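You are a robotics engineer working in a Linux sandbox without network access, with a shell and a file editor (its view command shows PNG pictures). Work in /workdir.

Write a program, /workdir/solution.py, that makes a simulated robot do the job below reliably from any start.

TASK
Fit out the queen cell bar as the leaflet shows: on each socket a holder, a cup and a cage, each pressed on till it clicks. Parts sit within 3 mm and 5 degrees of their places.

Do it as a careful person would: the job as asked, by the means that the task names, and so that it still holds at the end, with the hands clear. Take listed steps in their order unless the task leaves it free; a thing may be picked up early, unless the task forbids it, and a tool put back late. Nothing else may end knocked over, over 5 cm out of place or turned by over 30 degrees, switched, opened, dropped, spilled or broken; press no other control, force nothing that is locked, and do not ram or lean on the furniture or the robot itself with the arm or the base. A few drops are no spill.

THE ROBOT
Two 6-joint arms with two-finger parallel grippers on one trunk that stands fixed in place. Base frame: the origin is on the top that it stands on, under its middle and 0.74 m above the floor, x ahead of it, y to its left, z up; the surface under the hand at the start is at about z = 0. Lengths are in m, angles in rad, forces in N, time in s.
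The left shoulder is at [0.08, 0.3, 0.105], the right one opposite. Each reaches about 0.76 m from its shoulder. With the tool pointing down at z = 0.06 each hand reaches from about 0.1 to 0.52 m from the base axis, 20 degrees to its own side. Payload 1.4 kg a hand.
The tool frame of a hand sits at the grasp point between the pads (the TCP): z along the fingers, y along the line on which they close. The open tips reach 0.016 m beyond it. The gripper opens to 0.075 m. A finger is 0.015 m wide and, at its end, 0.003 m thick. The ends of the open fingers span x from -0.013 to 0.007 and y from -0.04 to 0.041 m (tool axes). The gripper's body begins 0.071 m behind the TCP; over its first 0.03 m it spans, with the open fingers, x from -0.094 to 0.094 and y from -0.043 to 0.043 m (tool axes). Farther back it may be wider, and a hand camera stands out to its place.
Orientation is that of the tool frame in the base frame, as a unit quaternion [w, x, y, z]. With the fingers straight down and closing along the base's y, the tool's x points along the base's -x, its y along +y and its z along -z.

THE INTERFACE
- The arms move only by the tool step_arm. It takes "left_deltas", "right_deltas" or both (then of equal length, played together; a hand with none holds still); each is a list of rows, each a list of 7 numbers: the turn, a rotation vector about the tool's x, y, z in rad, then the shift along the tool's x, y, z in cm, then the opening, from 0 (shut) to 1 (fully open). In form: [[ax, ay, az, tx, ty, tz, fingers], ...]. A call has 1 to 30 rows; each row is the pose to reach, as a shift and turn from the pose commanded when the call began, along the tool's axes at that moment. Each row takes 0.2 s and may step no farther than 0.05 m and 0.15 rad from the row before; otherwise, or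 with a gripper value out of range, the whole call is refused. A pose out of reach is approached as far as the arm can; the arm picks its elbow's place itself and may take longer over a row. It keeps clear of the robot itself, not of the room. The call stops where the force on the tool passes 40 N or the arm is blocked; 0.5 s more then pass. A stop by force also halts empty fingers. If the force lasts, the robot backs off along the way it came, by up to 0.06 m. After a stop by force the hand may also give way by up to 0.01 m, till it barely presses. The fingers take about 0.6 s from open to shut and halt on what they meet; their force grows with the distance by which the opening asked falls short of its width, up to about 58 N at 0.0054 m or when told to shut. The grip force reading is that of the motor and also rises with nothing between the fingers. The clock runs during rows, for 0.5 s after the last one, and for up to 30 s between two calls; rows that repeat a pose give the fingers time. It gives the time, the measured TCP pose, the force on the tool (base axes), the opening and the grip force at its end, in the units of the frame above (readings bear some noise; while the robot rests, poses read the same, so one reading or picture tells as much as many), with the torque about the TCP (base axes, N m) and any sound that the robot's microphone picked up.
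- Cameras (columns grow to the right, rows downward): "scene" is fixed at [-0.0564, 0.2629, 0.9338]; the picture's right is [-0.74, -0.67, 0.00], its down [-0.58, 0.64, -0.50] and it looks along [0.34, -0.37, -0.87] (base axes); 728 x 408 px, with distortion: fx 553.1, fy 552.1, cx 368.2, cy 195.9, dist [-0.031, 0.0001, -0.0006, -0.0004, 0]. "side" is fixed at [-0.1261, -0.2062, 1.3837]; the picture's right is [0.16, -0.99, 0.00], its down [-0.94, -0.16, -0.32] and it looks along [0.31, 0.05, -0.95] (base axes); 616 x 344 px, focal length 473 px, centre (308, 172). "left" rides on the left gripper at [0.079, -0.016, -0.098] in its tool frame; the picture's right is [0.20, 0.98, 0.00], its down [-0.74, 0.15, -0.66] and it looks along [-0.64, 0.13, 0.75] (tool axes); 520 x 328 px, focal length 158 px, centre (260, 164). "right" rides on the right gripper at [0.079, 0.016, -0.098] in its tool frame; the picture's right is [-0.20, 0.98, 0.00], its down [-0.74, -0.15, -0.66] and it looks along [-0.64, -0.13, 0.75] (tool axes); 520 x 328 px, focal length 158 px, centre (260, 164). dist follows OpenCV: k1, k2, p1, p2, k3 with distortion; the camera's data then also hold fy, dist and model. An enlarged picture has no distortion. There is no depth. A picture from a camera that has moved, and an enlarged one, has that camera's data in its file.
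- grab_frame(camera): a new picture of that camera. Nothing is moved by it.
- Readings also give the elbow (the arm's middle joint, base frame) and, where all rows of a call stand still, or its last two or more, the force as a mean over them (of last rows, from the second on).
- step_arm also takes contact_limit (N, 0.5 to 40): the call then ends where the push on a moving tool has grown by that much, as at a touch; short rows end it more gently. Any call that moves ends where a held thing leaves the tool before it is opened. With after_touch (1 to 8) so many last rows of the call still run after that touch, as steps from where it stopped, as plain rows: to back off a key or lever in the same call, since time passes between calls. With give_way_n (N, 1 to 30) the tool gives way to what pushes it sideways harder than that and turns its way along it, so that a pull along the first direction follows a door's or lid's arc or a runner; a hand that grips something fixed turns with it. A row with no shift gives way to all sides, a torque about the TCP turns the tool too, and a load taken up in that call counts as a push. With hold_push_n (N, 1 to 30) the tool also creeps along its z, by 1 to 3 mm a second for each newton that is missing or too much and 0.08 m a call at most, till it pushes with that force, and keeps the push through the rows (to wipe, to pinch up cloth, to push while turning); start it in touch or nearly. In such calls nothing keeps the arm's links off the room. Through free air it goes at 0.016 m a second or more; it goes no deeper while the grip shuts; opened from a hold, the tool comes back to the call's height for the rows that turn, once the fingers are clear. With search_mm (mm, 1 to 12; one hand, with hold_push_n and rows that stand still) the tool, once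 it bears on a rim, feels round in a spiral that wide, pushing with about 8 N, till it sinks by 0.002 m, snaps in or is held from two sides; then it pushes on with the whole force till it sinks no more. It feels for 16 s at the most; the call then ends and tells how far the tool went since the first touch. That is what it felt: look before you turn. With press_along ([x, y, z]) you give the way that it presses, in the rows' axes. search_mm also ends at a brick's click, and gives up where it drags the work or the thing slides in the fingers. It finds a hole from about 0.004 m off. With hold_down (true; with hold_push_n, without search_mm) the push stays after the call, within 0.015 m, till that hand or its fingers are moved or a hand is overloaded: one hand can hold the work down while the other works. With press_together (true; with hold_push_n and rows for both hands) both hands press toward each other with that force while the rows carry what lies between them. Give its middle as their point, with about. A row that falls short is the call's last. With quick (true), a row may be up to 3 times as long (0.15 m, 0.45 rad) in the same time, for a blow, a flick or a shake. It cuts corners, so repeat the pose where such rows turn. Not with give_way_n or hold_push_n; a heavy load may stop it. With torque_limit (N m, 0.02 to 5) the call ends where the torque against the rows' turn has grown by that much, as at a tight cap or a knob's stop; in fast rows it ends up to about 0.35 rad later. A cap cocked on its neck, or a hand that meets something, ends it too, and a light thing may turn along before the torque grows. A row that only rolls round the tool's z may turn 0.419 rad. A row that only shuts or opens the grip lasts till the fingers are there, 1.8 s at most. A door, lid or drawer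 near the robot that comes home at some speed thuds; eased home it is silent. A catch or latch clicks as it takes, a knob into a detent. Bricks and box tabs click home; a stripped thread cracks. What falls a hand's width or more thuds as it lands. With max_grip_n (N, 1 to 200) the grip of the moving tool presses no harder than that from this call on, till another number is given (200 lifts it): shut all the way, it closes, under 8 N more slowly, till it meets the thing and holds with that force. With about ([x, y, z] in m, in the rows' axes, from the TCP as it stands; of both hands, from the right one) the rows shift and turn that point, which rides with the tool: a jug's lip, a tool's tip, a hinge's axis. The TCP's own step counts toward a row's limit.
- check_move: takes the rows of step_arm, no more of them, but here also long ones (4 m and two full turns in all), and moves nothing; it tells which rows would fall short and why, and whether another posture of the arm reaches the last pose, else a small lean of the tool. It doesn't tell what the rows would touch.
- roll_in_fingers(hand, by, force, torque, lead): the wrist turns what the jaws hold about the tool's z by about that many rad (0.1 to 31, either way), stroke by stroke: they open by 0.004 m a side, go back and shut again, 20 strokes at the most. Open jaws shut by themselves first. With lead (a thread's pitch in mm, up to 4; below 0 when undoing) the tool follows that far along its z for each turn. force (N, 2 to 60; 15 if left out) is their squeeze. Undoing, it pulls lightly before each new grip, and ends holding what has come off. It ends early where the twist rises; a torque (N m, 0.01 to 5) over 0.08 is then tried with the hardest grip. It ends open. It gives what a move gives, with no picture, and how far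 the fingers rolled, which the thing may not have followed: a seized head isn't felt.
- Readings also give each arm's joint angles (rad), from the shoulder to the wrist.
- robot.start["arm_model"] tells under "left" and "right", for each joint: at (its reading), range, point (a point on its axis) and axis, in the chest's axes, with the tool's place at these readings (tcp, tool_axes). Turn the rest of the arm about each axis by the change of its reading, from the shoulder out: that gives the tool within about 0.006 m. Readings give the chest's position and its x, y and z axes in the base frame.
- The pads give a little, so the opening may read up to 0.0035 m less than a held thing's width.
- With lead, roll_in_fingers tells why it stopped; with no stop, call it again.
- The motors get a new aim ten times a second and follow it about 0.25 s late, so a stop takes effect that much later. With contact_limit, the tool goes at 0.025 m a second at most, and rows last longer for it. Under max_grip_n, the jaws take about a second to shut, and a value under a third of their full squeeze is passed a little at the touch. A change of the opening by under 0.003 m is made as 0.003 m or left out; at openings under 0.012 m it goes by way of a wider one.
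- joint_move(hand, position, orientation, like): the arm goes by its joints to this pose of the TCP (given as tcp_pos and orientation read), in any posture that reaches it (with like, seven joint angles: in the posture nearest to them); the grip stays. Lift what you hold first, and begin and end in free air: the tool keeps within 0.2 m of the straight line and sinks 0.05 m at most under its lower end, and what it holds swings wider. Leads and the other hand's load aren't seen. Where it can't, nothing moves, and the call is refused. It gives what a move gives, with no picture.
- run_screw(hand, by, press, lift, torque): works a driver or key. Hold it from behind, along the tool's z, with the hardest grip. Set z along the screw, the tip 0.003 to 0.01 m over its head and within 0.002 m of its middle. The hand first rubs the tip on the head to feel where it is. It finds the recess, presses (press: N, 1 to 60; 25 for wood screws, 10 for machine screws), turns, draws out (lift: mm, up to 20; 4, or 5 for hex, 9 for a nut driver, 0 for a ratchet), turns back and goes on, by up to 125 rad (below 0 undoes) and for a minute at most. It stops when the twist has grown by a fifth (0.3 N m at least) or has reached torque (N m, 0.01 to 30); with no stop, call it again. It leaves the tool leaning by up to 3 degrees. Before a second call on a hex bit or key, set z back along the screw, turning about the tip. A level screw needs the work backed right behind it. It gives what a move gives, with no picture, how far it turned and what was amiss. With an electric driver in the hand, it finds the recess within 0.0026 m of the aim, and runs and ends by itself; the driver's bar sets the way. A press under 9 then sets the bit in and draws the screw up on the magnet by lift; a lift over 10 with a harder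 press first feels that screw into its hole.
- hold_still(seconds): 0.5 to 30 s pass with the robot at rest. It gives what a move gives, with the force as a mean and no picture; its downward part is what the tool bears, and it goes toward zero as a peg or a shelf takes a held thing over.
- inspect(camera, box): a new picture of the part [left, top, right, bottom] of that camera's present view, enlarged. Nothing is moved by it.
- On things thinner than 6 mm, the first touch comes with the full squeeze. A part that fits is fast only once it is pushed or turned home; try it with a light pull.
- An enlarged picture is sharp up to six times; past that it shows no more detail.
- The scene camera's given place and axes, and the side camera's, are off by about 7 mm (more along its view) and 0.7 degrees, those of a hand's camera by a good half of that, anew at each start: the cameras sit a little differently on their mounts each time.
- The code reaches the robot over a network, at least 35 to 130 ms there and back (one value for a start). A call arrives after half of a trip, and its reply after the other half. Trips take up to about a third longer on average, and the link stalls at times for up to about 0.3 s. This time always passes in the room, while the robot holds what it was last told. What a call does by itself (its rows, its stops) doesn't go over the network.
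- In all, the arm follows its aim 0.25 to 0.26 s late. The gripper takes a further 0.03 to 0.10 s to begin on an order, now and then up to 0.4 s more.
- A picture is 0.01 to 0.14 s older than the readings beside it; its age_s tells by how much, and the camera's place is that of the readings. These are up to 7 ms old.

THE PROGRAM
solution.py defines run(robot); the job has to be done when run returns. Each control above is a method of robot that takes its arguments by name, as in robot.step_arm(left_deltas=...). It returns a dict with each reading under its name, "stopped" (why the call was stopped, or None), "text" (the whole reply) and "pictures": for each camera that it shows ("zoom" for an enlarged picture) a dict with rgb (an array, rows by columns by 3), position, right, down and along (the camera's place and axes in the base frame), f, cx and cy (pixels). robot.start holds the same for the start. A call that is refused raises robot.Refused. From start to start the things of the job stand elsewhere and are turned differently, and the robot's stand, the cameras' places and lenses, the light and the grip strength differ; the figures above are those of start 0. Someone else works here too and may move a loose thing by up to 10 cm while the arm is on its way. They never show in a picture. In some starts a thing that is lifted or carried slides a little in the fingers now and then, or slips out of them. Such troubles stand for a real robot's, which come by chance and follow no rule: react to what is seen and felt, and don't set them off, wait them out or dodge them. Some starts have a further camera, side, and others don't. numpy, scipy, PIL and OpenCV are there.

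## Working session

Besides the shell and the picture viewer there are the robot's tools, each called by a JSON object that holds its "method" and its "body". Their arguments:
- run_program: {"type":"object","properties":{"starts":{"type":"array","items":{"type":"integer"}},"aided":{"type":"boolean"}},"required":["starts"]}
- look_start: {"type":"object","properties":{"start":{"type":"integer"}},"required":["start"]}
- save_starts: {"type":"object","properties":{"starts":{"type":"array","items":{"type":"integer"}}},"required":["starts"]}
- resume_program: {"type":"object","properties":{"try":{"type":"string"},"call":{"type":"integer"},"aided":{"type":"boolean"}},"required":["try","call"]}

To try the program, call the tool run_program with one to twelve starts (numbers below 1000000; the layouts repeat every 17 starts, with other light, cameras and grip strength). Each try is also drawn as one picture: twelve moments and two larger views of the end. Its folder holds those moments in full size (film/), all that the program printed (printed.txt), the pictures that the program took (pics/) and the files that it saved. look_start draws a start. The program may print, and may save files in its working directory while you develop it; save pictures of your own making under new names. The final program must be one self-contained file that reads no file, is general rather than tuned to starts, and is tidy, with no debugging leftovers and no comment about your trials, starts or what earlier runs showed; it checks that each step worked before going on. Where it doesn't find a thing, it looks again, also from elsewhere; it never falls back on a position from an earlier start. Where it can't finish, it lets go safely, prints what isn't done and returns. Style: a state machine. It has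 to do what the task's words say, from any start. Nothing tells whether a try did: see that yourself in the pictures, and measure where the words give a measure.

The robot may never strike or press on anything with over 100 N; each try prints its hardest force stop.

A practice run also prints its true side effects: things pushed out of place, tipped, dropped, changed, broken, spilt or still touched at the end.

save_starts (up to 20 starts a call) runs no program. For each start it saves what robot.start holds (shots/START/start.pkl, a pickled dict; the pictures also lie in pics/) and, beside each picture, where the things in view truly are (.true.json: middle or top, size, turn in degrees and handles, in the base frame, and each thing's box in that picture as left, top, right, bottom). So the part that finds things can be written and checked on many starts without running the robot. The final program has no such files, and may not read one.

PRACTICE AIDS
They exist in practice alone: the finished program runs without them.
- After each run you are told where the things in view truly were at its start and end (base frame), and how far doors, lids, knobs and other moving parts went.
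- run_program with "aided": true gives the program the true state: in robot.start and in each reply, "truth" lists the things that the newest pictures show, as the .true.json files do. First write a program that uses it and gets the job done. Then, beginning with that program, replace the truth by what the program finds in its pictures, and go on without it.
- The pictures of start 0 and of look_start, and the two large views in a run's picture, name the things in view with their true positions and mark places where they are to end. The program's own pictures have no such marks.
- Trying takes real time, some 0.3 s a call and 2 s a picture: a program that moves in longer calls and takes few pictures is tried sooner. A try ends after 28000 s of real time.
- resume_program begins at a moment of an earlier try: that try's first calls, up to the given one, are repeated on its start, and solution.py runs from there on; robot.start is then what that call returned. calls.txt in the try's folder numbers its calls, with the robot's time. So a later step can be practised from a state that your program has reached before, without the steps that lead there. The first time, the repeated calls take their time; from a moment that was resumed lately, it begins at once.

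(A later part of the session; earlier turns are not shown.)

```bash
cd /workdir; cat src/h_job.py
```

```text
# ---------------------------------------------------------------- the job

# Where a hand looks from: degrees inward, radius, height, tilt, lean and roll.
LOOKOUTS = np.array([(0, 0.22, 0.16, 0, 0, 0), (0, 0.31, 0.13, -0.05, -0.3, 0.4), (30, 0.32, 0.13, 0, 0.25, -0.5),
                     (55, 0.33, 0.14, 0, -0.2, 0.3), (65, 0.19, 0.13, -0.15, 0, -0.4), (30, 0.2, 0.12, 0.35, 0, 0.6),
                     (30, 0.22, 0.1, -0.1, 0.35, 0), (-35, 0.3, 0.15, 0, 0, -0.3), (-60, 0.19, 0.13, -0.2, 0, 0.3)])


class Job:
    """The state machine: each state is a method that returns the next one.

    survey -> choose -> approach -> grasp -> carry -> set_down -> choose ...
                                                   -> align -> press -> release -> choose ...
    A part that is missing leads to search, a press without a click to withdraw or regrip,
    a move that is cut short to recover.
    """

    MOST_VISITS = {"survey": 3, "search": 12, "choose": 200, "grasp": 80, "carry": 200, "press": 70, "recover": 25}

    def __init__(self, robot):
        self.arms = [Arm(robot, side) for side in ("right", "left")]
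        self.room, self.arm = Room(self.arms), self.arms[0]
        self.bar = self.free = None
        self.part = None           # the loose part that is to be taken
        self.seen = None           # that part, as the hand's camera last saw it
        self.held = None           # the part in the fingers, in the tool's frame
        self.gripped = None        # that part and a view of it, from when the fingers shut on it
        self.retake = False        # whether it is to be set down and taken anew
        self.stance = None         # the pose that the tool is heading for
        self.site = None           # the socket's place and the bar's axes, as the hand's camera last saw them
        self.shunned = []          # postures in which something has failed
        self.searched = False      # whether the table was searched since a part last went missing
        self.surprises = 0         # how many approaches in a row found the part otherwise than expected
        self.regrips = 0           # how often the held part was gripped anew on its socket
        self.visits = Counter()

    def work(self):
        state = self.survey
        while state:
            name = state.__name__
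            self.visits[name] += 1
            if self.visits[name] > self.MOST_VISITS.get(name, np.inf):
                state = self.finish
            dev_state(self, state)  # DEV
            try:
                state = state()
            except Interrupted:
                state = None if state == self.finish else self.recover
        for kind, needed in zip(KINDS, range(1, 4)):
            if (self.room.filled < needed).any():
                print(f"Not done: no {kind.name} on sockets {(np.flatnonzero(self.room.filled < needed) + 1).tolist()}.")

    # ------------------------------------------------------------ helpers

    def planner(self, part):
        return Planner(self.room, part.kind, self.shunned, part.tries)

    def shun(self, barred=False):
        self.shunned.append((self.stance.arm, self.stance.hover(), barred))

    def stance_is_clear(self):
        """Ask the robot whether the stance keeps off its body; one that doesn't is barred."""
        clear = self.stance.is_clear(0.001)
        if not clear:
            trace("  barred")  # DEV
            self.shun(barred=True)
        return clear

    def travel(self, goal):
        """Take the arm that is out to a posture; False if there is no clear way."""
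        route = self.room.route(self.arm, goal, hand_spheres(self.arm.chain, self.arm.gap, self.held))
        if route:
            self.arm.go(*route)
        return bool(route)

    def park(self):
        if not self.travel(self.arm.home):
            self.arm.rise(0.06)
            return self.travel(self.arm.home)
        return True

    def bring_out(self, arm):
        """Make this the arm that is out; the other one waits at home."""
        if arm is not self.arm and self.park():
            self.arm = arm
        return arm is self.arm

    def follow(self, reach, ground=None):
        """Measure the part that is to be taken anew; the table's height is known if it was touched."""
        seen, kind = self.seen, self.seen.kind
        view = self.arm.close_view(seen.ends, kind.radius + reach + 0.002)
        _, centre, axes = best_match(view, kind, [(seen.centre, frame_of(seen.axis))], [reach, reach, 0.002])
        slope = 0.004 if is_standing(seen.axis) or kind is CUP else 0.03
        expected = seen.centre if ground is None else np.r_[seen.centre[:2], ground + kind.lowest(seen.axis)]
        fit = Fit([view], kind, centre, axes, belief([0.01, 0.01, 0.002 if ground is None else 0.0003],
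                                                     [slope, slope, 0.1]), expected=expected)
        dev_fit(self, "follow", view, fit)  # DEV
        self.seen = seen.at(fit.centre, fit.axis)
        return fit.support > 0.45

    def shut_on(self, part):
        """Shut the fingers, gently at first, on a part that is between them; False if they don't meet it."""
        held = part.in_tool(*self.arm.pose()).between_pads()
        for squeeze in (6, part.kind.squeeze):
            self.arm.fingers(0.0, squeeze)
            if min(abs(self.arm.gap + 0.0008 - width) for width in (2 * part.kind.radius, part.kind.length)) > 0.002:
                return False
        self.held = held
        self.gripped, self.retake = (self.view_held(), self.held), False
        dev_pic(self, "gripped", self.gripped[0], part.kind, *dev_pose(self))  # DEV
        return True

    def still_held(self):
        """Whether the fingers are on the part; one that they have lost is looked for."""
        if self.held and self.arm.gap < 1.4 * self.held.kind.radius:
            trace("  LOST", self.arm.gap)  # DEV
            self.held, self.searched = None, False
        return bool(self.held)

    def view_held(self):
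        return self.arm.close_view(self.held.in_room(*self.arm.pose()).ends, self.held.kind.radius + 0.008)

    def watch_held(self):
        """See how the held part has shifted in the fingers; one that has shifted much is to be taken anew."""
        (before, first), view = self.gripped, self.view_held()
        held = slid_part(before, view, first)
        held = swung_cage(view, held) if held and held.kind is CAGE else held
        if held is None or np.linalg.norm(held.centre - first.centre) > (0.008 if first.kind is CAGE else 0.002):
            self.retake = True
        self.held = held or self.held
        dev_held(self, view)  # DEV
        return view

    def measure_site(self, reach, views=()):
        """See where the socket is; False if the bar doesn't show there."""
        (place, axes), shape = self.site, Bar(self.stance.socket)
        view = self.arm.close_view(place + np.outer([-0.075, 0.075], axes[:, 0]), 0.02)
        shift = place - self.room.sockets[self.stance.socket]
        blockers = [part.at(part.centre + shift, UP) for part in self.room.fitted()]
        blockers += [self.held.in_room(view.tcp, view.tool)] if self.held else []
        _, centre, _ = best_match(view, shape, [(place, axes)], reach, blockers)
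        fit = Fit([view, *views], shape, centre, axes, belief(0.006, 0.015), blockers)
        dev_fit(self, "site", view, fit, blockers)  # DEV
        if fit.support > 0.6:
            self.site = (fit.centre, fit.axes)
        return fit.support > 0.6

    def seat(self, kind):
        """Where the foot of a part is when it is home on the socket."""
        return self.site[0] + UP * (kind.seat - kind.length / 2 - Bar.TOP)

    def off_seat(self):
        """From the seat to the held part's foot."""
        return self.arm.locate(self.held.ends[0]) - self.seat(self.held.kind)

    def let_go(self, gap, rise):
        self.held = None
        self.arm.relax()
        self.arm.fingers(gap)
        self.arm.rise(rise)

    # ------------------------------------------------------------ states

    def survey(self):
        """Look the table over with both hands, calibrate them on what they see, and chart the room."""
        views, chains = [], [arm.chain for arm in self.arms]
        for arm in self.arms:
            arm.go(arm.home)
            fingers = []
            for gap in (Arm.FULL_GAP, 0.025):
                arm.fingers(gap)
                fingers.append(arm.view_of(arm.picture(190, 110, 140)))
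            arm.fingers(0.0)
            wide = []
            for lookout in LOOKOUTS[:None if arm.side == "right" else -2]:
                arm.go(arm.posture(*lookout + (self.visits["survey"] > 1) * RANDOM.normal(0, [5, 0, 0, 0.1, 0.1, 0.2])))
                wide.append(arm.wide_view())
            arm.go(arm.home)
            arm.white[:] = white_of([view.pixels for view in wide])
            support = find_mount(arm.chain, fingers)
            trace("mount", arm.side, support, arm.chain.mount_shift * 1e3)  # DEV
            views += wide
        dev_save("survey", self, views)  # DEV
        rough_calibration(chains, views)
        mosaic = Mosaic(views)
        bar = mosaic.bar()
        if bar is None:
            return self.survey
        self.room.loose = mosaic.parts(KINDS, bar)
        fine_calibration(chains, mosaic, bar, self.room.loose)
        mosaic = Mosaic(views)
        self.bar, self.free = mosaic.bar() or bar, mosaic.free
        self.room.chart(self.free, self.bar)
        dev_survey(self)  # DEV
        return self.choose

    def search(self):
        """Look the table over again, from new places that are clear."""
        views = []
        for arm in sorted(self.arms, key=lambda arm: arm is not self.arm):
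            if not self.bring_out(arm):
                continue
            arm.fingers(0.0)
            for lookout in LOOKOUTS:
                varied = lookout + RANDOM.normal(0, [9, 0.025, 0.015, 0.12, 0.12, 0.35], (30, 6))
                goals = np.array([arm.posture(*row) for row in varied])
                goals = goals[arm.chain.slack(goals) > 0.05]
                goals = goals[self.room.clearances(arm, goals, hand_spheres(arm.chain, 0.0)).min(0) > 0.03]
                if len(goals) and self.travel(goals[0]):
                    views.append(arm.wide_view())
        dev_save("search", self, views)  # DEV
        if views:
            mosaic = Mosaic(views)
            found = mosaic.parts(KINDS[self.room.filled.min():], self.bar, self.room.fitted())
            for part in self.room.loose:
                same = [new for new in found if new.kind is part.kind and np.linalg.norm(new.centre - part.centre) < 0.015]
                if same:
                    same[0].tries = part.tries
                elif mosaic.free[Plan.cell(part.centre)] < 0.5:
                    found.append(part)
            self.room.loose, self.free = found, np.maximum(self.free, mosaic.free)
            self.room.chart(self.free, self.bar)
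        self.searched = True
        dev_survey(self)  # DEV
        return self.choose

    def choose(self):
        """Pick the next part: first all holders, then all cups, then all cages."""
        stage, self.site = self.room.filled.min(), None
        if stage == len(KINDS):
            return self.finish
        known = Counter(part.kind for part in self.room.loose)
        if not self.searched and any(known[kind] < (self.room.filled <= k).sum() for k, kind in enumerate(KINDS)):
            return self.search
        parts = [part for part in self.room.loose if part.kind is KINDS[stage]]
        begun = [[part] for part in parts if part.tries.any()]
        for group in begun + [[part for part in parts if not part.tries.any()]]:
            choice = group and self.planner(group[0]).pick(group, self.arm)
            if choice:
                self.part, self.stance = choice
                dev_plan(self, self.part)  # DEV
                return self.approach if self.stance_is_clear() else self.choose
        return self.search

    def approach(self):
        """Go over the part, and see that it lies as it did."""
        part, kind = self.part, self.part.kind
        if self.bring_out(self.stance.arm):
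            self.arm.fingers(self.stance.gap)
        if self.arm is not self.stance.arm or not self.travel(self.stance.hover()):
            trace("  no route")  # DEV
            self.shun()
            return self.choose
        view = self.arm.close_view(part.ends, kind.radius + 0.02)
        seen = recognise([view], kind, part.centre, 0.016)
        dev_seen(self, view, part, seen)  # DEV
        if seen is None:
            self.room.loose.remove(part)
            self.searched = False
            self.shun()
            return self.choose
        evidence = seen.evidence + min(part.evidence, 0.5) * seen.axis @ part.axis
        part.evidence, axis = abs(evidence), seen.axis * (1 if evidence >= 0 else -1)
        if np.hypot(*(seen.centre - part.centre)[:2]) > 0.009 or angle_between(axis, part.axis) > 0.25:
            part.centre, part.axis = np.r_[seen.centre[:2], kind.lowest(axis)], axis
            self.surprises += 1
            if self.surprises > 1:
                self.shun()
            return self.choose
        self.surprises = 0
        self.seen = part.at(seen.centre, UP * np.sign(axis[2]) if is_standing(axis) else axis)
        return self.grasp

    def grasp(self):
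        """Go down on the part by sight, shut the fingers on it and lift it."""
        arm, part, kind, stance = self.arm, self.part, self.part.kind, self.stance
        grip = part.in_tool(stance.p, stance.R).centre
        standing = is_standing(part.axis)

        def move(height, sideways, upward):
            R = stance.R if standing else turn_onto(part.axis, self.seen.axis) @ stance.R
            arm.place(grip, self.seen.centre + UP * height, R, sideways, upward, rounds=4)

        move(0.022, 0.0015, 0.002)
        found, ground = self.follow(0.004), None
        if found and kind is CUP and not standing:
            spheres = hand_spheres(arm.chain, arm.gap)
            lowest = spheres[np.argmin(spheres[:, :3] @ stance.R[2] - spheres[:, 3])]
            move(0.005, 0.0015, 0.0015)
            if arm.touch(lowest[:3], 0.01):
                ground = arm.locate(lowest[:3])[2] - lowest[3]
                found = ground < self.seen.centre[2] - kind.radius + 0.003 and self.follow(0.003, ground)
        elif found:
            move(0.0, 0.001, 0.001)
            found = self.follow(0.003)
        if found:
            move(0.0, 0.001, 0.001)
            arm.relax()
            found = self.follow(0.002, ground)
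        tips = min(arm.locate(np.array([x, 0.0, 0.0165]))[2] for x in (0.007, -0.005))
        found = found and (standing or tips < self.seen.centre[2] - 0.0025) and self.shut_on(self.seen)
        trace("  grip", found, arm.gap, "want", grip * 1e3, "seen", self.seen.in_tool(*arm.pose()).centre * 1e3)  # DEV
        if not found:
            self.let_go(stance.gap, stance.rise)
            self.shun()
            return self.choose
        self.regrips = 0
        self.room.loose.remove(part)
        arm.rise(stance.rise)
        return self.carry if self.still_held() else self.choose

    def carry(self):
        """Take the held part over a socket, or over the spot where it is to be set down."""
        self.site = None
        stance = self.planner(self.held).put(self.arm, self.held, may_insert=not self.retake)
        if stance.cost == np.inf:
            return self.finish
        self.stance = stance
        dev_plan(self, self.held)  # DEV
        if not self.stance_is_clear():
            return self.carry
        if not self.travel(stance.hover()):
            trace("  no route")  # DEV
            self.shun()
            return self.carry
        if not self.still_held():
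            return self.choose
        return self.set_down if stance.socket is None else self.align

    def set_down(self):
        """Put the held part on the table, to take it anew."""
        arm, stance, kind = self.arm, self.stance, self.held.kind
        part = self.held.in_room(stance.p, stance.R)
        low = self.held.centre - stance.R[2] * kind.lowest(part.axis)
        spot = stance.p + stance.R @ low
        arm.place(low, spot + UP * 0.024, stance.R, 0.003, 0.003)
        arm.place(low, spot + UP * 0.007, stance.R, 0.003, 0.0015)
        arm.touch(low, 0.016)
        part = self.held.in_room(*arm.pose())
        part.axis = UP * np.sign(part.axis[2]) if is_standing(part.axis) else unit(part.axis * [1, 1, 0])
        part.centre[2] = kind.lowest(part.axis)
        part.moves += 1
        if part.moves > 3:
            self.shun()
        self.room.loose.append(part)
        self.let_go(stance.gap, stance.rise)
        return self.choose

    def align(self):
        """Bring the held part's foot just over its seat, by sight of both."""
        arm, kind = self.arm, self.held.kind
        self.site, arm.clicks = (self.room.sockets[self.stance.socket], self.room.bar_axes), 0
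        self.watch_held()
        if self.retake or not self.measure_site(0.012):
            self.shun()
            return self.carry
        low = kind.entry + 0.003
        for height in (low + 0.009, low, low, low, low, low):
            R = turn_onto(self.stance.R @ self.held.axis, UP) @ self.stance.R
            arm.place(self.held.ends[0], self.seat(kind) + UP * height, R, 0.0005 if height == low else 0.001,
                      0.0012, 0.015, rounds=5)
            if not self.still_held():
                return self.choose
            self.measure_site(0.003, [self.watch_held()])
            dev_miss(self, "align", self.off_seat())  # DEV
            if self.retake or height == low and np.hypot(*self.off_seat()[:2]) < 0.0006:
                break
        if self.retake or np.hypot(*self.off_seat()[:2]) > 0.0015:
            self.shun()
            return self.withdraw
        return self.press

    def press(self):
        """Press the held part down, harder and harder, till it clicks."""
        arm, held, kind, socket = self.arm, self.held, self.held.kind, self.stance.socket
        foot, line, R = held.ends[0], self.seat(kind), arm.pose()[1]
        arm.touch(foot, self.off_seat()[2] + 0.001)
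        dev_look(self, "touched")  # DEV
        for force in range(10, 26 if kind is CAGE and not held.tries[socket] else 31, 5):
            arm.push(foot, line, R, force)
            trace("  push", force, self.off_seat() * 1e3, arm.force, arm.clicks)  # DEV
            if force == 15 and not arm.clicks and self.off_seat()[2] > kind.entry - 0.002:
                dev_look(self, "on rim")  # DEV
                arm.feel_for_hole(12)
                line = arm.locate(foot)
                trace("  felt", self.off_seat() * 1e3, arm.force, arm.clicks)  # DEV
                if not arm.clicks and self.off_seat()[2] > kind.entry - 0.001:
                    break
            if arm.clicks:
                dev_look(self, "clicked")  # DEV
                return self.release
        dev_look(self, "no click")  # DEV
        if kind is CAGE and self.off_seat()[2] < 0.001:
            held.tries[socket] += 1       # it went all the way down, and this socket doesn't catch it
        else:
            self.retake = True
            self.shun()
        return self.withdraw

    def withdraw(self):
        """Lift the held part off the socket that didn't take it, watching that the bar stays down."""
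        arm, site, foot = self.arm, self.site, self.held.ends[0]
        arm.relax()
        here, R = arm.locate(foot), arm.pose()[1]
        for height in self.seat(self.held.kind)[2] + np.array([0.005, 0.009, 0.018]):
            if height > here[2]:
                arm.place(foot, np.r_[here[:2], height], R, 0.002, 0.001, 0.04, rounds=2)
                self.measure_site(0.006)
                lifted, self.site = self.site[0][2] - site[0][2], site
                trace("  lifted", lifted * 1e3, self.off_seat() * 1e3)  # DEV
                if lifted > 0.003:
                    arm.place(foot, here, R, 0.002, 0.001, 0.04)
                    return self.regrip
        arm.go(self.stance.hover())
        if not self.still_held():
            return self.choose
        self.watch_held()
        return self.carry

    def regrip(self):
        """Leave a part that is stuck half on where it is, and grip it anew, straight."""
        arm, kind, gap = self.arm, self.held.kind, self.stance.gap
        self.regrips += 1
        if self.regrips > 2:
            print(f"Not done: the {kind.name} on socket {self.stance.socket + 1} didn't click.")
            return self.release
        part = self.held.at(self.seat(kind) + UP * (kind.length / 2 + 0.0015), UP)
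        grip = self.room.part_on(self.stance.socket, kind).in_tool(self.stance.p, self.stance.R)
        arm.relax()
        arm.fingers(gap)
        arm.place(grip.centre, part.centre, self.stance.R, 0.0007, 0.001, 0.015, rounds=5)
        arm.relax()
        if self.shut_on(part):
            return self.press
        self.searched = False
        self.let_go(gap, headroom(self.held, self.stance.R))
        return self.choose

    def release(self):
        """Let go of the part that has clicked, and see that it sits on its socket."""
        kind, socket = self.held.kind, self.stance.socket
        self.room.filled[socket] += 1
        self.let_go(self.stance.gap, headroom(self.held, self.stance.R) - 0.007)
        self.measure_site(0.003)
        part = Part(kind, self.seat(kind) + UP * kind.length / 2, UP)
        view = self.arm.close_view(part.ends, kind.radius + 0.006)
        fit = Fit([view], kind, part.centre, frame_of(UP), belief(0.002, 0.03))
        dev_fit(self, "seated", view, fit)  # DEV
        dev_miss(self, "seated share %.2f" % colour_share(view, kind, part.centre, UP), fit.centre - part.centre, kind)  # DEV
        if fit.support < 0.5 and colour_share(view, kind, part.centre, UP) < 0.2:
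            trace("  NOT SEATED")  # DEV
            self.room.filled[socket] -= 1
            self.searched = False
        return self.choose

    def recover(self):
        """Take the push off after a move that was cut short, and get clear."""
        if self.bar is None:
            return self.survey
        self.arm.relax()
        was_held = self.held
        if self.stance and bool(was_held) == self.still_held():
            self.shun()
        if self.held and self.site:
            return self.release if self.arm.clicks else self.withdraw
        if not self.held and self.stance:
            self.arm.fingers(max(self.stance.gap, self.arm.gap))
        self.arm.rise(0.025)
        return self.carry if self.held else self.choose

    def finish(self):
        """Put down what is still held, and take the hands clear."""
        if self.still_held():
            self.stance = self.planner(self.held).put(self.arm, self.held, may_insert=False)
            if self.stance.cost < np.inf and self.travel(self.stance.hover()):
                self.set_down()
            else:
                self.arm.touch(self.held.centre, 0.15)
                self.let_go(2 * self.held.kind.radius + 0.012, headroom(self.held, self.arm.pose()[1]))
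        if self.bar is not None:
            self.park()
        return None


def run(robot):
    Job(robot).work()
```

```bash
cd /workdir; cp -r src src_bak5; cat dev/sub.py; echo ------; cat dev/t47.py; echo ------; cat dev/t49.py; echo -----; cat dev/t46.py; echo ----; cat dev/t63.py; nproc
```

```text
def sub(p,*pairs):
    p='/workdir/'+p;s=open(p).read()
    for a,b in zip(pairs[::2],pairs[1::2]):
        assert s.count(a)==1,(p,a,s.count(a))
        s=s.replace(a,b)
    open(p,'w').write(s)
def between(p,a,b,new):
    p='/workdir/'+p;s=open(p).read();i=s.index(a);j=s.index(b,i) if b else len(s)
    open(p,'w').write(s[:i]+new+s[j:])
------
# recognition test on all logged approach pictures with truth
from pics import *
import os
def collect():
    rows=[]
    for run in sorted(glob.glob('/workdir/runs/0[12]*_start*')):
        if not glob.glob(run+'/ck/*.pkl'): continue
        for f in sorted(glob.glob(run+'/dbg/*.pkl')):
            d=pickle.load(open(f,'rb'))
            if d['tag'] not in('seen','UNSEEN') or not d.get('truth') or not d.get('extra'): continue
            T=[t for t in d['truth'] if t['name'].endswith(d['shape'])]
            if not T: continue
            exp=d['extra'][1]
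            t=min(T,key=lambda t:np.linalg.norm(np.array(t['centre'])-d['offset']-exp))
            c=np.array(t['centre'])-d['offset']
            if np.linalg.norm(c-exp)<.02: rows.append((run,int(f[-8:-4]),d['shape'],c,t['tilt'],exp))
    pickle.dump(rows,open('appr2.pkl','wb'));return rows
def test(kinds,rows,only=None):
    ims=[];res=Counter();errs={}
    for run,n,k,c,tilt,exp in rows:
        if k not in kinds or (only is not None and round(tilt/30)*30 not in only): continue
        v,d=load_pic(run,n);kind=KN[k]
        s=recognise([v],kind,exp,0.016)
        if s is None: out='none'
        else:
            tl=np.degrees(np.arccos(s.axis[2]));out='ok' if abs(tl-tilt)<15 else 'wrong%d'%(round(tl/30)*30)
            if out=='ok': errs.setdefault((k,round(tilt/30)*30),[]).append((s.centre-c)[2]*1e3)
        res[k,round(tilt/30)*30,out]+=1
        if out!='ok':
            r=run[-10:].replace('start','');print(r,n,k,tilt,out,end='; ')
            im=draw(v,[(kind,s.centre,frame_of(s.axis))]) if s else bgr(v);uv=v.project(c)[0].astype(int).clip(0,[520,328])
            im=np.pad(im,((100,100),(100,100),(0,0)))[uv[1]:uv[1]+200,uv[0]:uv[0]+200].copy()
            cv2.putText(im,'%s %d %s %d'%(r,n,out,tilt),(2,12),0,.42,(0,255,255),1);ims.append(im)
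    print();print(sorted(res.items()));print({k:np.percentile(e,[5,50,95]) for k,e in errs.items()})
    if ims: mont(ims[:28],'/workdir/v/a.png',7,1)
if __name__=='__main__':
    rows=collect() if '-c' in sys.argv else pickle.load(open('appr2.pkl','rb'))
    print(Counter((r[2],round(r[4]/30)*30) for r in rows))
    test(sys.argv[1:],rows)
------
from t46 import *
run='/workdir/runs/021_start1'
cks=sorted(int(f.split('/')[-1][:-4]) for f in glob.glob(run+'/ck/*.pkl'))
for c in cks:
    job=job_at(run,c)
    if job.room.filled.sum()==9: break
print(c,job.room.filled)
part=[p for p in job.room.loose if p.kind is CUP][0];print(part.centre,part.axis,part.evidence,job.bar.centre)
for i in range(6):
    t=time.time();pl=job.planner(part);p,st=pl.pick([part],job.arm);job.stance=st
    held=part.in_tool(st.p,st.R).between_pads()
    print(desc(st),held.centre*1e3,desc(pl.put(st.arm,held)),job.room.clearances(st.arm,st.posture(0)[None],hand_spheres(st.arm.chain,st.gap),part).T*1e3,time.time()-t);job.shun()
-----
from common import *
exec(open('trace.py').read().split('def run(')[0]); 
def trace(*a): print(*a)
def job_at(run,call):
    class Rb: start=pickle.load(open(run+'/start.pkl','rb'))
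    job=Job(Rb); name,d,dev=pickle.load(open(f'{run}/ck/{call}.pkl','rb')); DEV.update(dev); dev_unpack(job,d); return job
if __name__=='__main__':
    run='/workdir/runs/017_start7'
    job=job_at(run,2136);arm=job.arm
    st=job.planner(job.held).put(arm,job.held,False);print(desc(st),arm.q,st.hover())
    sp=hand_spheres(arm.chain,arm.gap,job.held)
    rt=job.room.route(arm,st.hover(),sp);print(np.array(rt))
    P=np.vstack([np.linspace(a,b,8) for a,b in zip([arm.q]+rt,rt)])
    for q,c in zip(P,job.room.clearances(arm,P,sp).T): print(q,arm.chain.pose(q)[0]*1e3,c*1e3)
    j2=job_at(run,2146);print(j2.arm.q,j2.arm.pose()[0]*1e3,j2.room.clearances(j2.arm,j2.arm.q[None],sp).T*1e3)
----
from common import *
np.set_printoptions(precision=1,suppress=True,linewidth=220)
S=[]
for f in sorted(sum([glob.glob('/workdir/runs/%s_start*/shifts.txt'%a) for a in sys.argv[1:]],[])):
    run=f[:-11];D=np.loadtxt(f)
    st=pickle.load(open(sorted(glob.glob(run+'/ck/*.pkl'))[0],'rb'))[1]
    for a in st['arms']:
        c=object.__new__(Chain);c.__dict__.update(a['chain'])
        d=D[D[:,0]==(a['side']=='left')]
        q0,aim0,ch,q,aim=[d[:,2+6*k:8+6*k] for k in range(5)]
        S.append((q0,ch,q,aim,np.abs(c.gravity_load(q0+ch))))
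def ev(base,k,rate=.5,win=.012):
    E=[[] for _ in range(6)]
    for q0,ch,q,aim,L in S:
        off={1:np.zeros(6),-1:np.zeros(6)}
        for i in range(len(q)):
            way=np.sign(ch[i]);f=np.array(base)/1e3+np.array(k)/1e3*L[i]
            for sign in (1,-1):
                b=sign*(aim[i]-q[i])-f
                for j in range(6):
                    if way[j]==sign and sign*(q[i]-q0[i])[j]>0.002: E[j].append(b[j]-off[sign][j])
                off[sign]+=rate*((way==sign)&(np.abs(b)<win))*(b-off[sign])
    return np.array([np.sqrt(np.mean(np.minimum(np.abs(e),.012)**2))*1e3 for e in E])
print('now',ev([6,12,16,12,12,12],[0]*6))
for rate in (.2,.35,.5):
    print(rate,ev([6,3,3,12,14,12],[0,2.1,2.6,5,5,0],rate),ev([6,0,0,12,14,12],[0,2.6,3.2,5,5,0],rate),ev([6,6,6,12,12,12],[0,1.7,2,7,8,0],rate))
def ev2(base,k,rate=.5,lo=-.2,hi=1.9):
    E=[[] for _ in range(6)]
    for q0,ch,q,aim,L in S:
        off={1:np.ones(6),-1:np.ones(6)}
        for i in range(len(q)):
            way=np.sign(ch[i]);f=np.array(base)/1e3+np.array(k)/1e3*L[i]
            for sign in (1,-1):
                b=sign*(aim[i]-q[i])/f
                for j in range(6):
                    if way[j]==sign and sign*(q[i]-q0[i])[j]>0.002: E[j].append((b[j]-off[sign][j])*f[j])
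                off[sign]+=rate*((way==sign)&(b>lo)&(b<hi))*(b-off[sign])
    return np.array([np.sqrt(np.mean(np.minimum(np.abs(e),.012)**2))*1e3 for e in E])
for rate in (.2,.35,.5):
    print(rate,ev2([7,3,3,12,14,12],[0,2.1,2.6,5,5,0],rate),ev2([7,3,3,12,14,12],[0,2.1,2.6,5,5,0],rate,0,1.8),ev2([7,3,3,12,14,12],[0,2.1,2.6,5,5,0],rate,0,2))
2
```

```bash
cd /workdir; cat dev/trace.py; cat build.py
```

```text
# ======== dev only
import os, pickle, time, resource, traceback
np.set_printoptions(precision=2, suppress=True, linewidth=220)
DEV = dict(calls=0, truth=None, n=0, offset=np.zeros(3), t0=time.time(), time=0)
def trace(*a): print(*[('%.4f' % x if isinstance(x, float) else x) for x in a], file=open('log.txt', 'a'))
def dev_call(arm, control, reply, heard):
    DEV['calls'] += 1; DEV['time'] = reply.get('time_s', DEV['time'])
    if reply.get('truth'): DEV['truth'] = reply['truth']; DEV['truth_call'] = DEV['calls']
    if heard or reply.get('stopped'): trace('  *', control, heard, reply.get('stopped'), reply.get(arm.side + '_force') if reply.get('stopped') else '')
def dev_shift(arm, start, change):
    print(int(arm.side == 'left'), DEV['calls'], *['%.4f' % x for x in np.r_[start[0], start[1], change, arm.q, arm.aim]], file=open('shifts.txt', 'a'))
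def dev_truth(kind, near):
    T = [t for t in DEV['truth'] or [] if t['name'].endswith(kind.name)]
    if not T: return None
    t = min(T, key=lambda t: np.linalg.norm(np.array(t['centre']) - DEV['offset'] - near))
    return np.array(t['centre']), t['tilt']
def dev_tr(kind, near):
    t = dev_truth(kind, near)
    return '' if t is None else 'TRUE-est %s tilt %d' % ((t[0] - DEV['offset'] - near) * 1e3, t[1])
def dev_state(job, state):
    if DEV['calls'] > CAP and state.__name__ == 'choose': job.visits['choose'] = 1000
    trace('[%s] call %d t %.0f cpu %.0f mem %.0f filled %s' % (state.__name__, DEV['calls'], DEV['time'], time.process_time(), resource.getrusage(0).ru_maxrss / 1e3, job.room.filled))
    if state.__name__ in ('choose',):
        os.makedirs('ck', exist_ok=True)
        pickle.dump((state.__name__, dev_pack(job), DEV), open('ck/%d.pkl' % DEV['calls'], 'wb'))
def dev_part(p): return p and (p.kind.name, p.centre, p.axis, p.evidence, p.tries)
def dev_unpart(p):
    q = Part({k.name: k for k in KINDS}[p[0]], *p[1:4]); q.tries = p[4].copy(); return q
def dev_pack(job):
    arms = [{k: (v.__dict__ if k == 'chain' else v) for k, v in a.__dict__.items() if k not in ('robot', 'lens')} for a in job.arms]
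    return dict(arms=arms, arm=job.arms.index(job.arm), bar=job.bar and (job.bar.centre, job.bar.axes), free=None if job.free is None else np.packbits(job.free >= 0.5),
                loose=[dev_part(p) for p in job.room.loose], filled=job.room.filled, held=dev_part(job.held), retake=job.retake,
                shunned=[(job.arms.index(a), q, b) for a, q, b in job.shunned], searched=job.searched, visits=job.visits)
def dev_unpack(job, d):
    KN = {k.name: k for k in KINDS}
    for a, x in zip(job.arms, d['arms']):
        x = dict(x); a.chain.__dict__.update(x.pop('chain')); a.__dict__.update(x)
    job.arm = job.arms[d['arm']]
    class B: centre, axes = d['bar']
    job.bar = B; job.free = np.unpackbits(d['free']).reshape(Plan.SHAPE).astype(np.float32)
    job.room.loose = [dev_unpart(p) for p in d['loose']]; job.room.filled = d['filled'].copy()
    job.held = d['held'] and dev_unpart(d['held']); job.retake = d.get('retake')
    job.shunned = [(job.arms[i], q, b) for i, q, b in d['shunned']]; job.searched = d['searched']; job.visits = d['visits']
    job.room.chart(job.free, job.bar)
def dev_view(v): return dict(pixels=cv2.imencode('.png', v.pixels)[1], white=v.white, f=v.f, centre=v.centre, q=v.q, lag=v.lag, gap=v.gap, side='right' if v.chain.given_mount[0][1] > 0 else 'left')
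def dev_save(name, job, views):
    pickle.dump((dev_pack(job), [dev_view(v) for v in views]), open('%s%d.pkl' % (name, DEV['calls']), 'wb'))
def dev_survey(job):
    r = job.arm.robot.inspect(camera='scene', box=[0, 0, 728, 408]); DEV['calls'] += 1
    DEV['truth'] = r.get('truth')
    if DEV['truth'] and not DEV['offset'].any():
        for _ in range(2): DEV['offset'] = DEV['offset'] + np.median([dev_truth(p.kind, p.centre)[0] - DEV['offset'] - p.centre for p in job.room.loose], 0) * [1, 1, 0]
    c = job.bar.centre + DEV['offset']
    DEV['bar'] = np.array([np.rint((c[0] - .135) / .05) * .05 + .135, np.rint((c[1] + .23) / .05) * .05 - .23, .024])
    trace('bar', job.bar.centre * 1e3, 'offset', DEV['offset'] * 1e3, 'true', DEV['bar'] * 1e3, Counter(p.kind.name for p in job.room.loose))
    for p in job.room.loose: trace('   ', p.kind.name, p.centre * 1e3, p.axis, 'ev %.2f' % p.evidence, dev_tr(p.kind, p.centre))
def dev_desc(st):
    x = st.R[:, 0]; y = st.R[:, 1]; b = np.cross(UP, y)
    return '%s p%s b%.0f t%.0f l%.0f g%.0f c%.1f s%s' % (st.arm.side[0], np.rint(st.p * 1e3), np.degrees(np.arctan2(b[1], b[0])) % 360, -np.degrees(np.arcsin(x[2])), np.degrees(np.arcsin(y[2])), st.gap * 1e3, st.cost, st.socket)
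def dev_plan(job, part): trace('  PLAN', part.kind.name, part.centre * 1e3, part.axis, dev_desc(job.stance))
def dev_pic(job, tag, view, shape, centre, axes, blockers=(), extra=None):
    DEV['n'] += 1; os.makedirs('dbg', exist_ok=True)
    name = shape and (shape.name if not isinstance(shape, Bar) else int(np.argmin(np.abs(Bar.SOCKETS - shape.origin))))
    d = dev_view(view); d.pop('pixels'); d['call'] = DEV['shot'].get(id(view), DEV['calls'])
    pickle.dump(dict(tag=tag, view=d, shape=name, centre=centre, axes=axes, blockers=[dev_part(b) for b in blockers], extra=extra, truth=DEV['truth'], offset=DEV['offset']), open('dbg/%04d.pkl' % DEV['n'], 'wb'))
    cv2.imwrite('dbg/%04d.png' % DEV['n'], view.pixels[:, :, ::-1])
    return '#%d' % DEV['n']
DEV['shot'] = {}
def dev_fit(job, tag, view, fit, blockers=()):
    n = dev_pic(job, tag, view, fit.shape, fit.centre, fit.axes, blockers)
    if tag == 'site': return trace('  site', n, 'sup %.2f n %d' % (fit.support, fit.count), fit.centre * 1e3, np.degrees(rotvec(fit.axes @ job.room.bar_axes.T)))
    c, a = view.tool.T @ (fit.centre - view.tcp), view.tool.T @ fit.axis
    trace('  ' + tag, n, 'sup %.2f n %d' % (fit.support, fit.count), fit.centre * 1e3, 'tool', c * 1e3, 'gamma %.1f side %.1f' % (np.degrees(np.arctan2(a[0], -a[2])), np.degrees(a[1])), 'gap %.1f' % (view.gap * 1e3), dev_tr(fit.shape, fit.centre))
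def dev_pose(job):
    p = job.held.in_room(*job.arm.pose()); return p.centre, frame_of(p.axis)
def dev_held(job, view):
    c, a = dev_pose(job); n = dev_pic(job, 'held', view, job.held.kind, c, a)
    trace('  held', n, 'like %.2f second %.2f slide %.1f' % tuple(DEV_H), 'swing %.2f %.2f %.1f' % tuple(DEV_S) if job.held.kind is CAGE else '', 'RETAKE' if job.retake else '', 'gap %.1f' % (view.gap * 1e3), dev_tr(job.held.kind, c))
def dev_seen(job, view, part, seen):
    p = seen or part
    n = dev_pic(job, 'seen' if seen else 'UNSEEN', view, p.kind, p.centre, frame_of(p.axis), extra=dev_part(part))
    face = DEV_H
    trace('  seen' if seen else '  UNSEEN', n, p.centre * 1e3, 'moved', (p.centre - part.centre) * 1e3, 'turned %.0f' % np.degrees(angle_between(p.axis, part.axis)), 'ev %.2f was %.2f' % (p.evidence, part.evidence), 'face', np.array(face), dev_tr(p.kind, p.centre))
def dev_miss(job, tag, miss, kind=None):
    kind = kind or job.held.kind
    seat = DEV['bar'] + job.room.bar_axes[:, 0].round() * Bar.SOCKETS[job.stance.socket] + UP * (kind.seat - Bar.TOP)
    t = dev_truth(kind, seat - DEV['offset'])
    est = ''
    if job.held:
        h = job.held.in_room(*job.arm.pose()); est = 'centre %s tilt %.1f' % ((h.centre - job.seat(kind) - UP * kind.length / 2) * 1e3, np.degrees(angle_between(h.axis, job.site[1][:, 2])))
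    trace('  >' + tag, kind.name, 'miss', miss * 1e3, est, 'cam', job.arm.pose()[1][:2, 0], '' if t is None else 'TRUE %s tilt %d' % ((t[0] - seat) * 1e3, t[1]))
def dev_look(job, tag):
    if not LOOK and tag not in ('on rim', 'no click'): return
    site = job.site; m = job.off_seat()
    job.measure_site(0.002)
    dev_miss(job, tag + ' by readings %s' % (m * 1e3), job.off_seat())
    job.site = site
LOOK = False
CAP = 5000
RESUME = None
def run(robot):
    if RESUME:
        robot.start = pickle.load(open(os.path.dirname(RESUME) + '/../start.pkl', 'rb'))
    else:
        pickle.dump(robot.start, open('start.pkl', 'wb'))
    job = Job(robot)
    try:
        if RESUME:
            name, d, dev = pickle.load(open(RESUME, 'rb')); DEV.update(dev); dev_unpack(job, d)
            job.survey = getattr(job, name)
        job.work()
    except Exception:
        trace(traceback.format_exc()); raise
    trace('END', job.room.filled, dict(job.visits), 'calls', DEV['calls'], 'real %.0f' % (time.time() - DEV['t0']))
    print('END', job.room.filled, dict(job.visits))
import glob,sys,re
src=''.join(open(f).read() for f in sorted(glob.glob('/workdir/src/*.py')))
args=sys.argv[1:]
if '--final' in args:
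    src=''.join(l for l in src.splitlines(True) if not l.rstrip().endswith('# DEV'))
else:
    src+=open('/workdir/dev/trace.py').read()
    for a in args:
        src+=('\nRESUME=%r\n'%a) if a.endswith('.pkl') else open(a).read()
open('/workdir/solution.py','w').write(src)
compile(src,'solution.py','exec')
```

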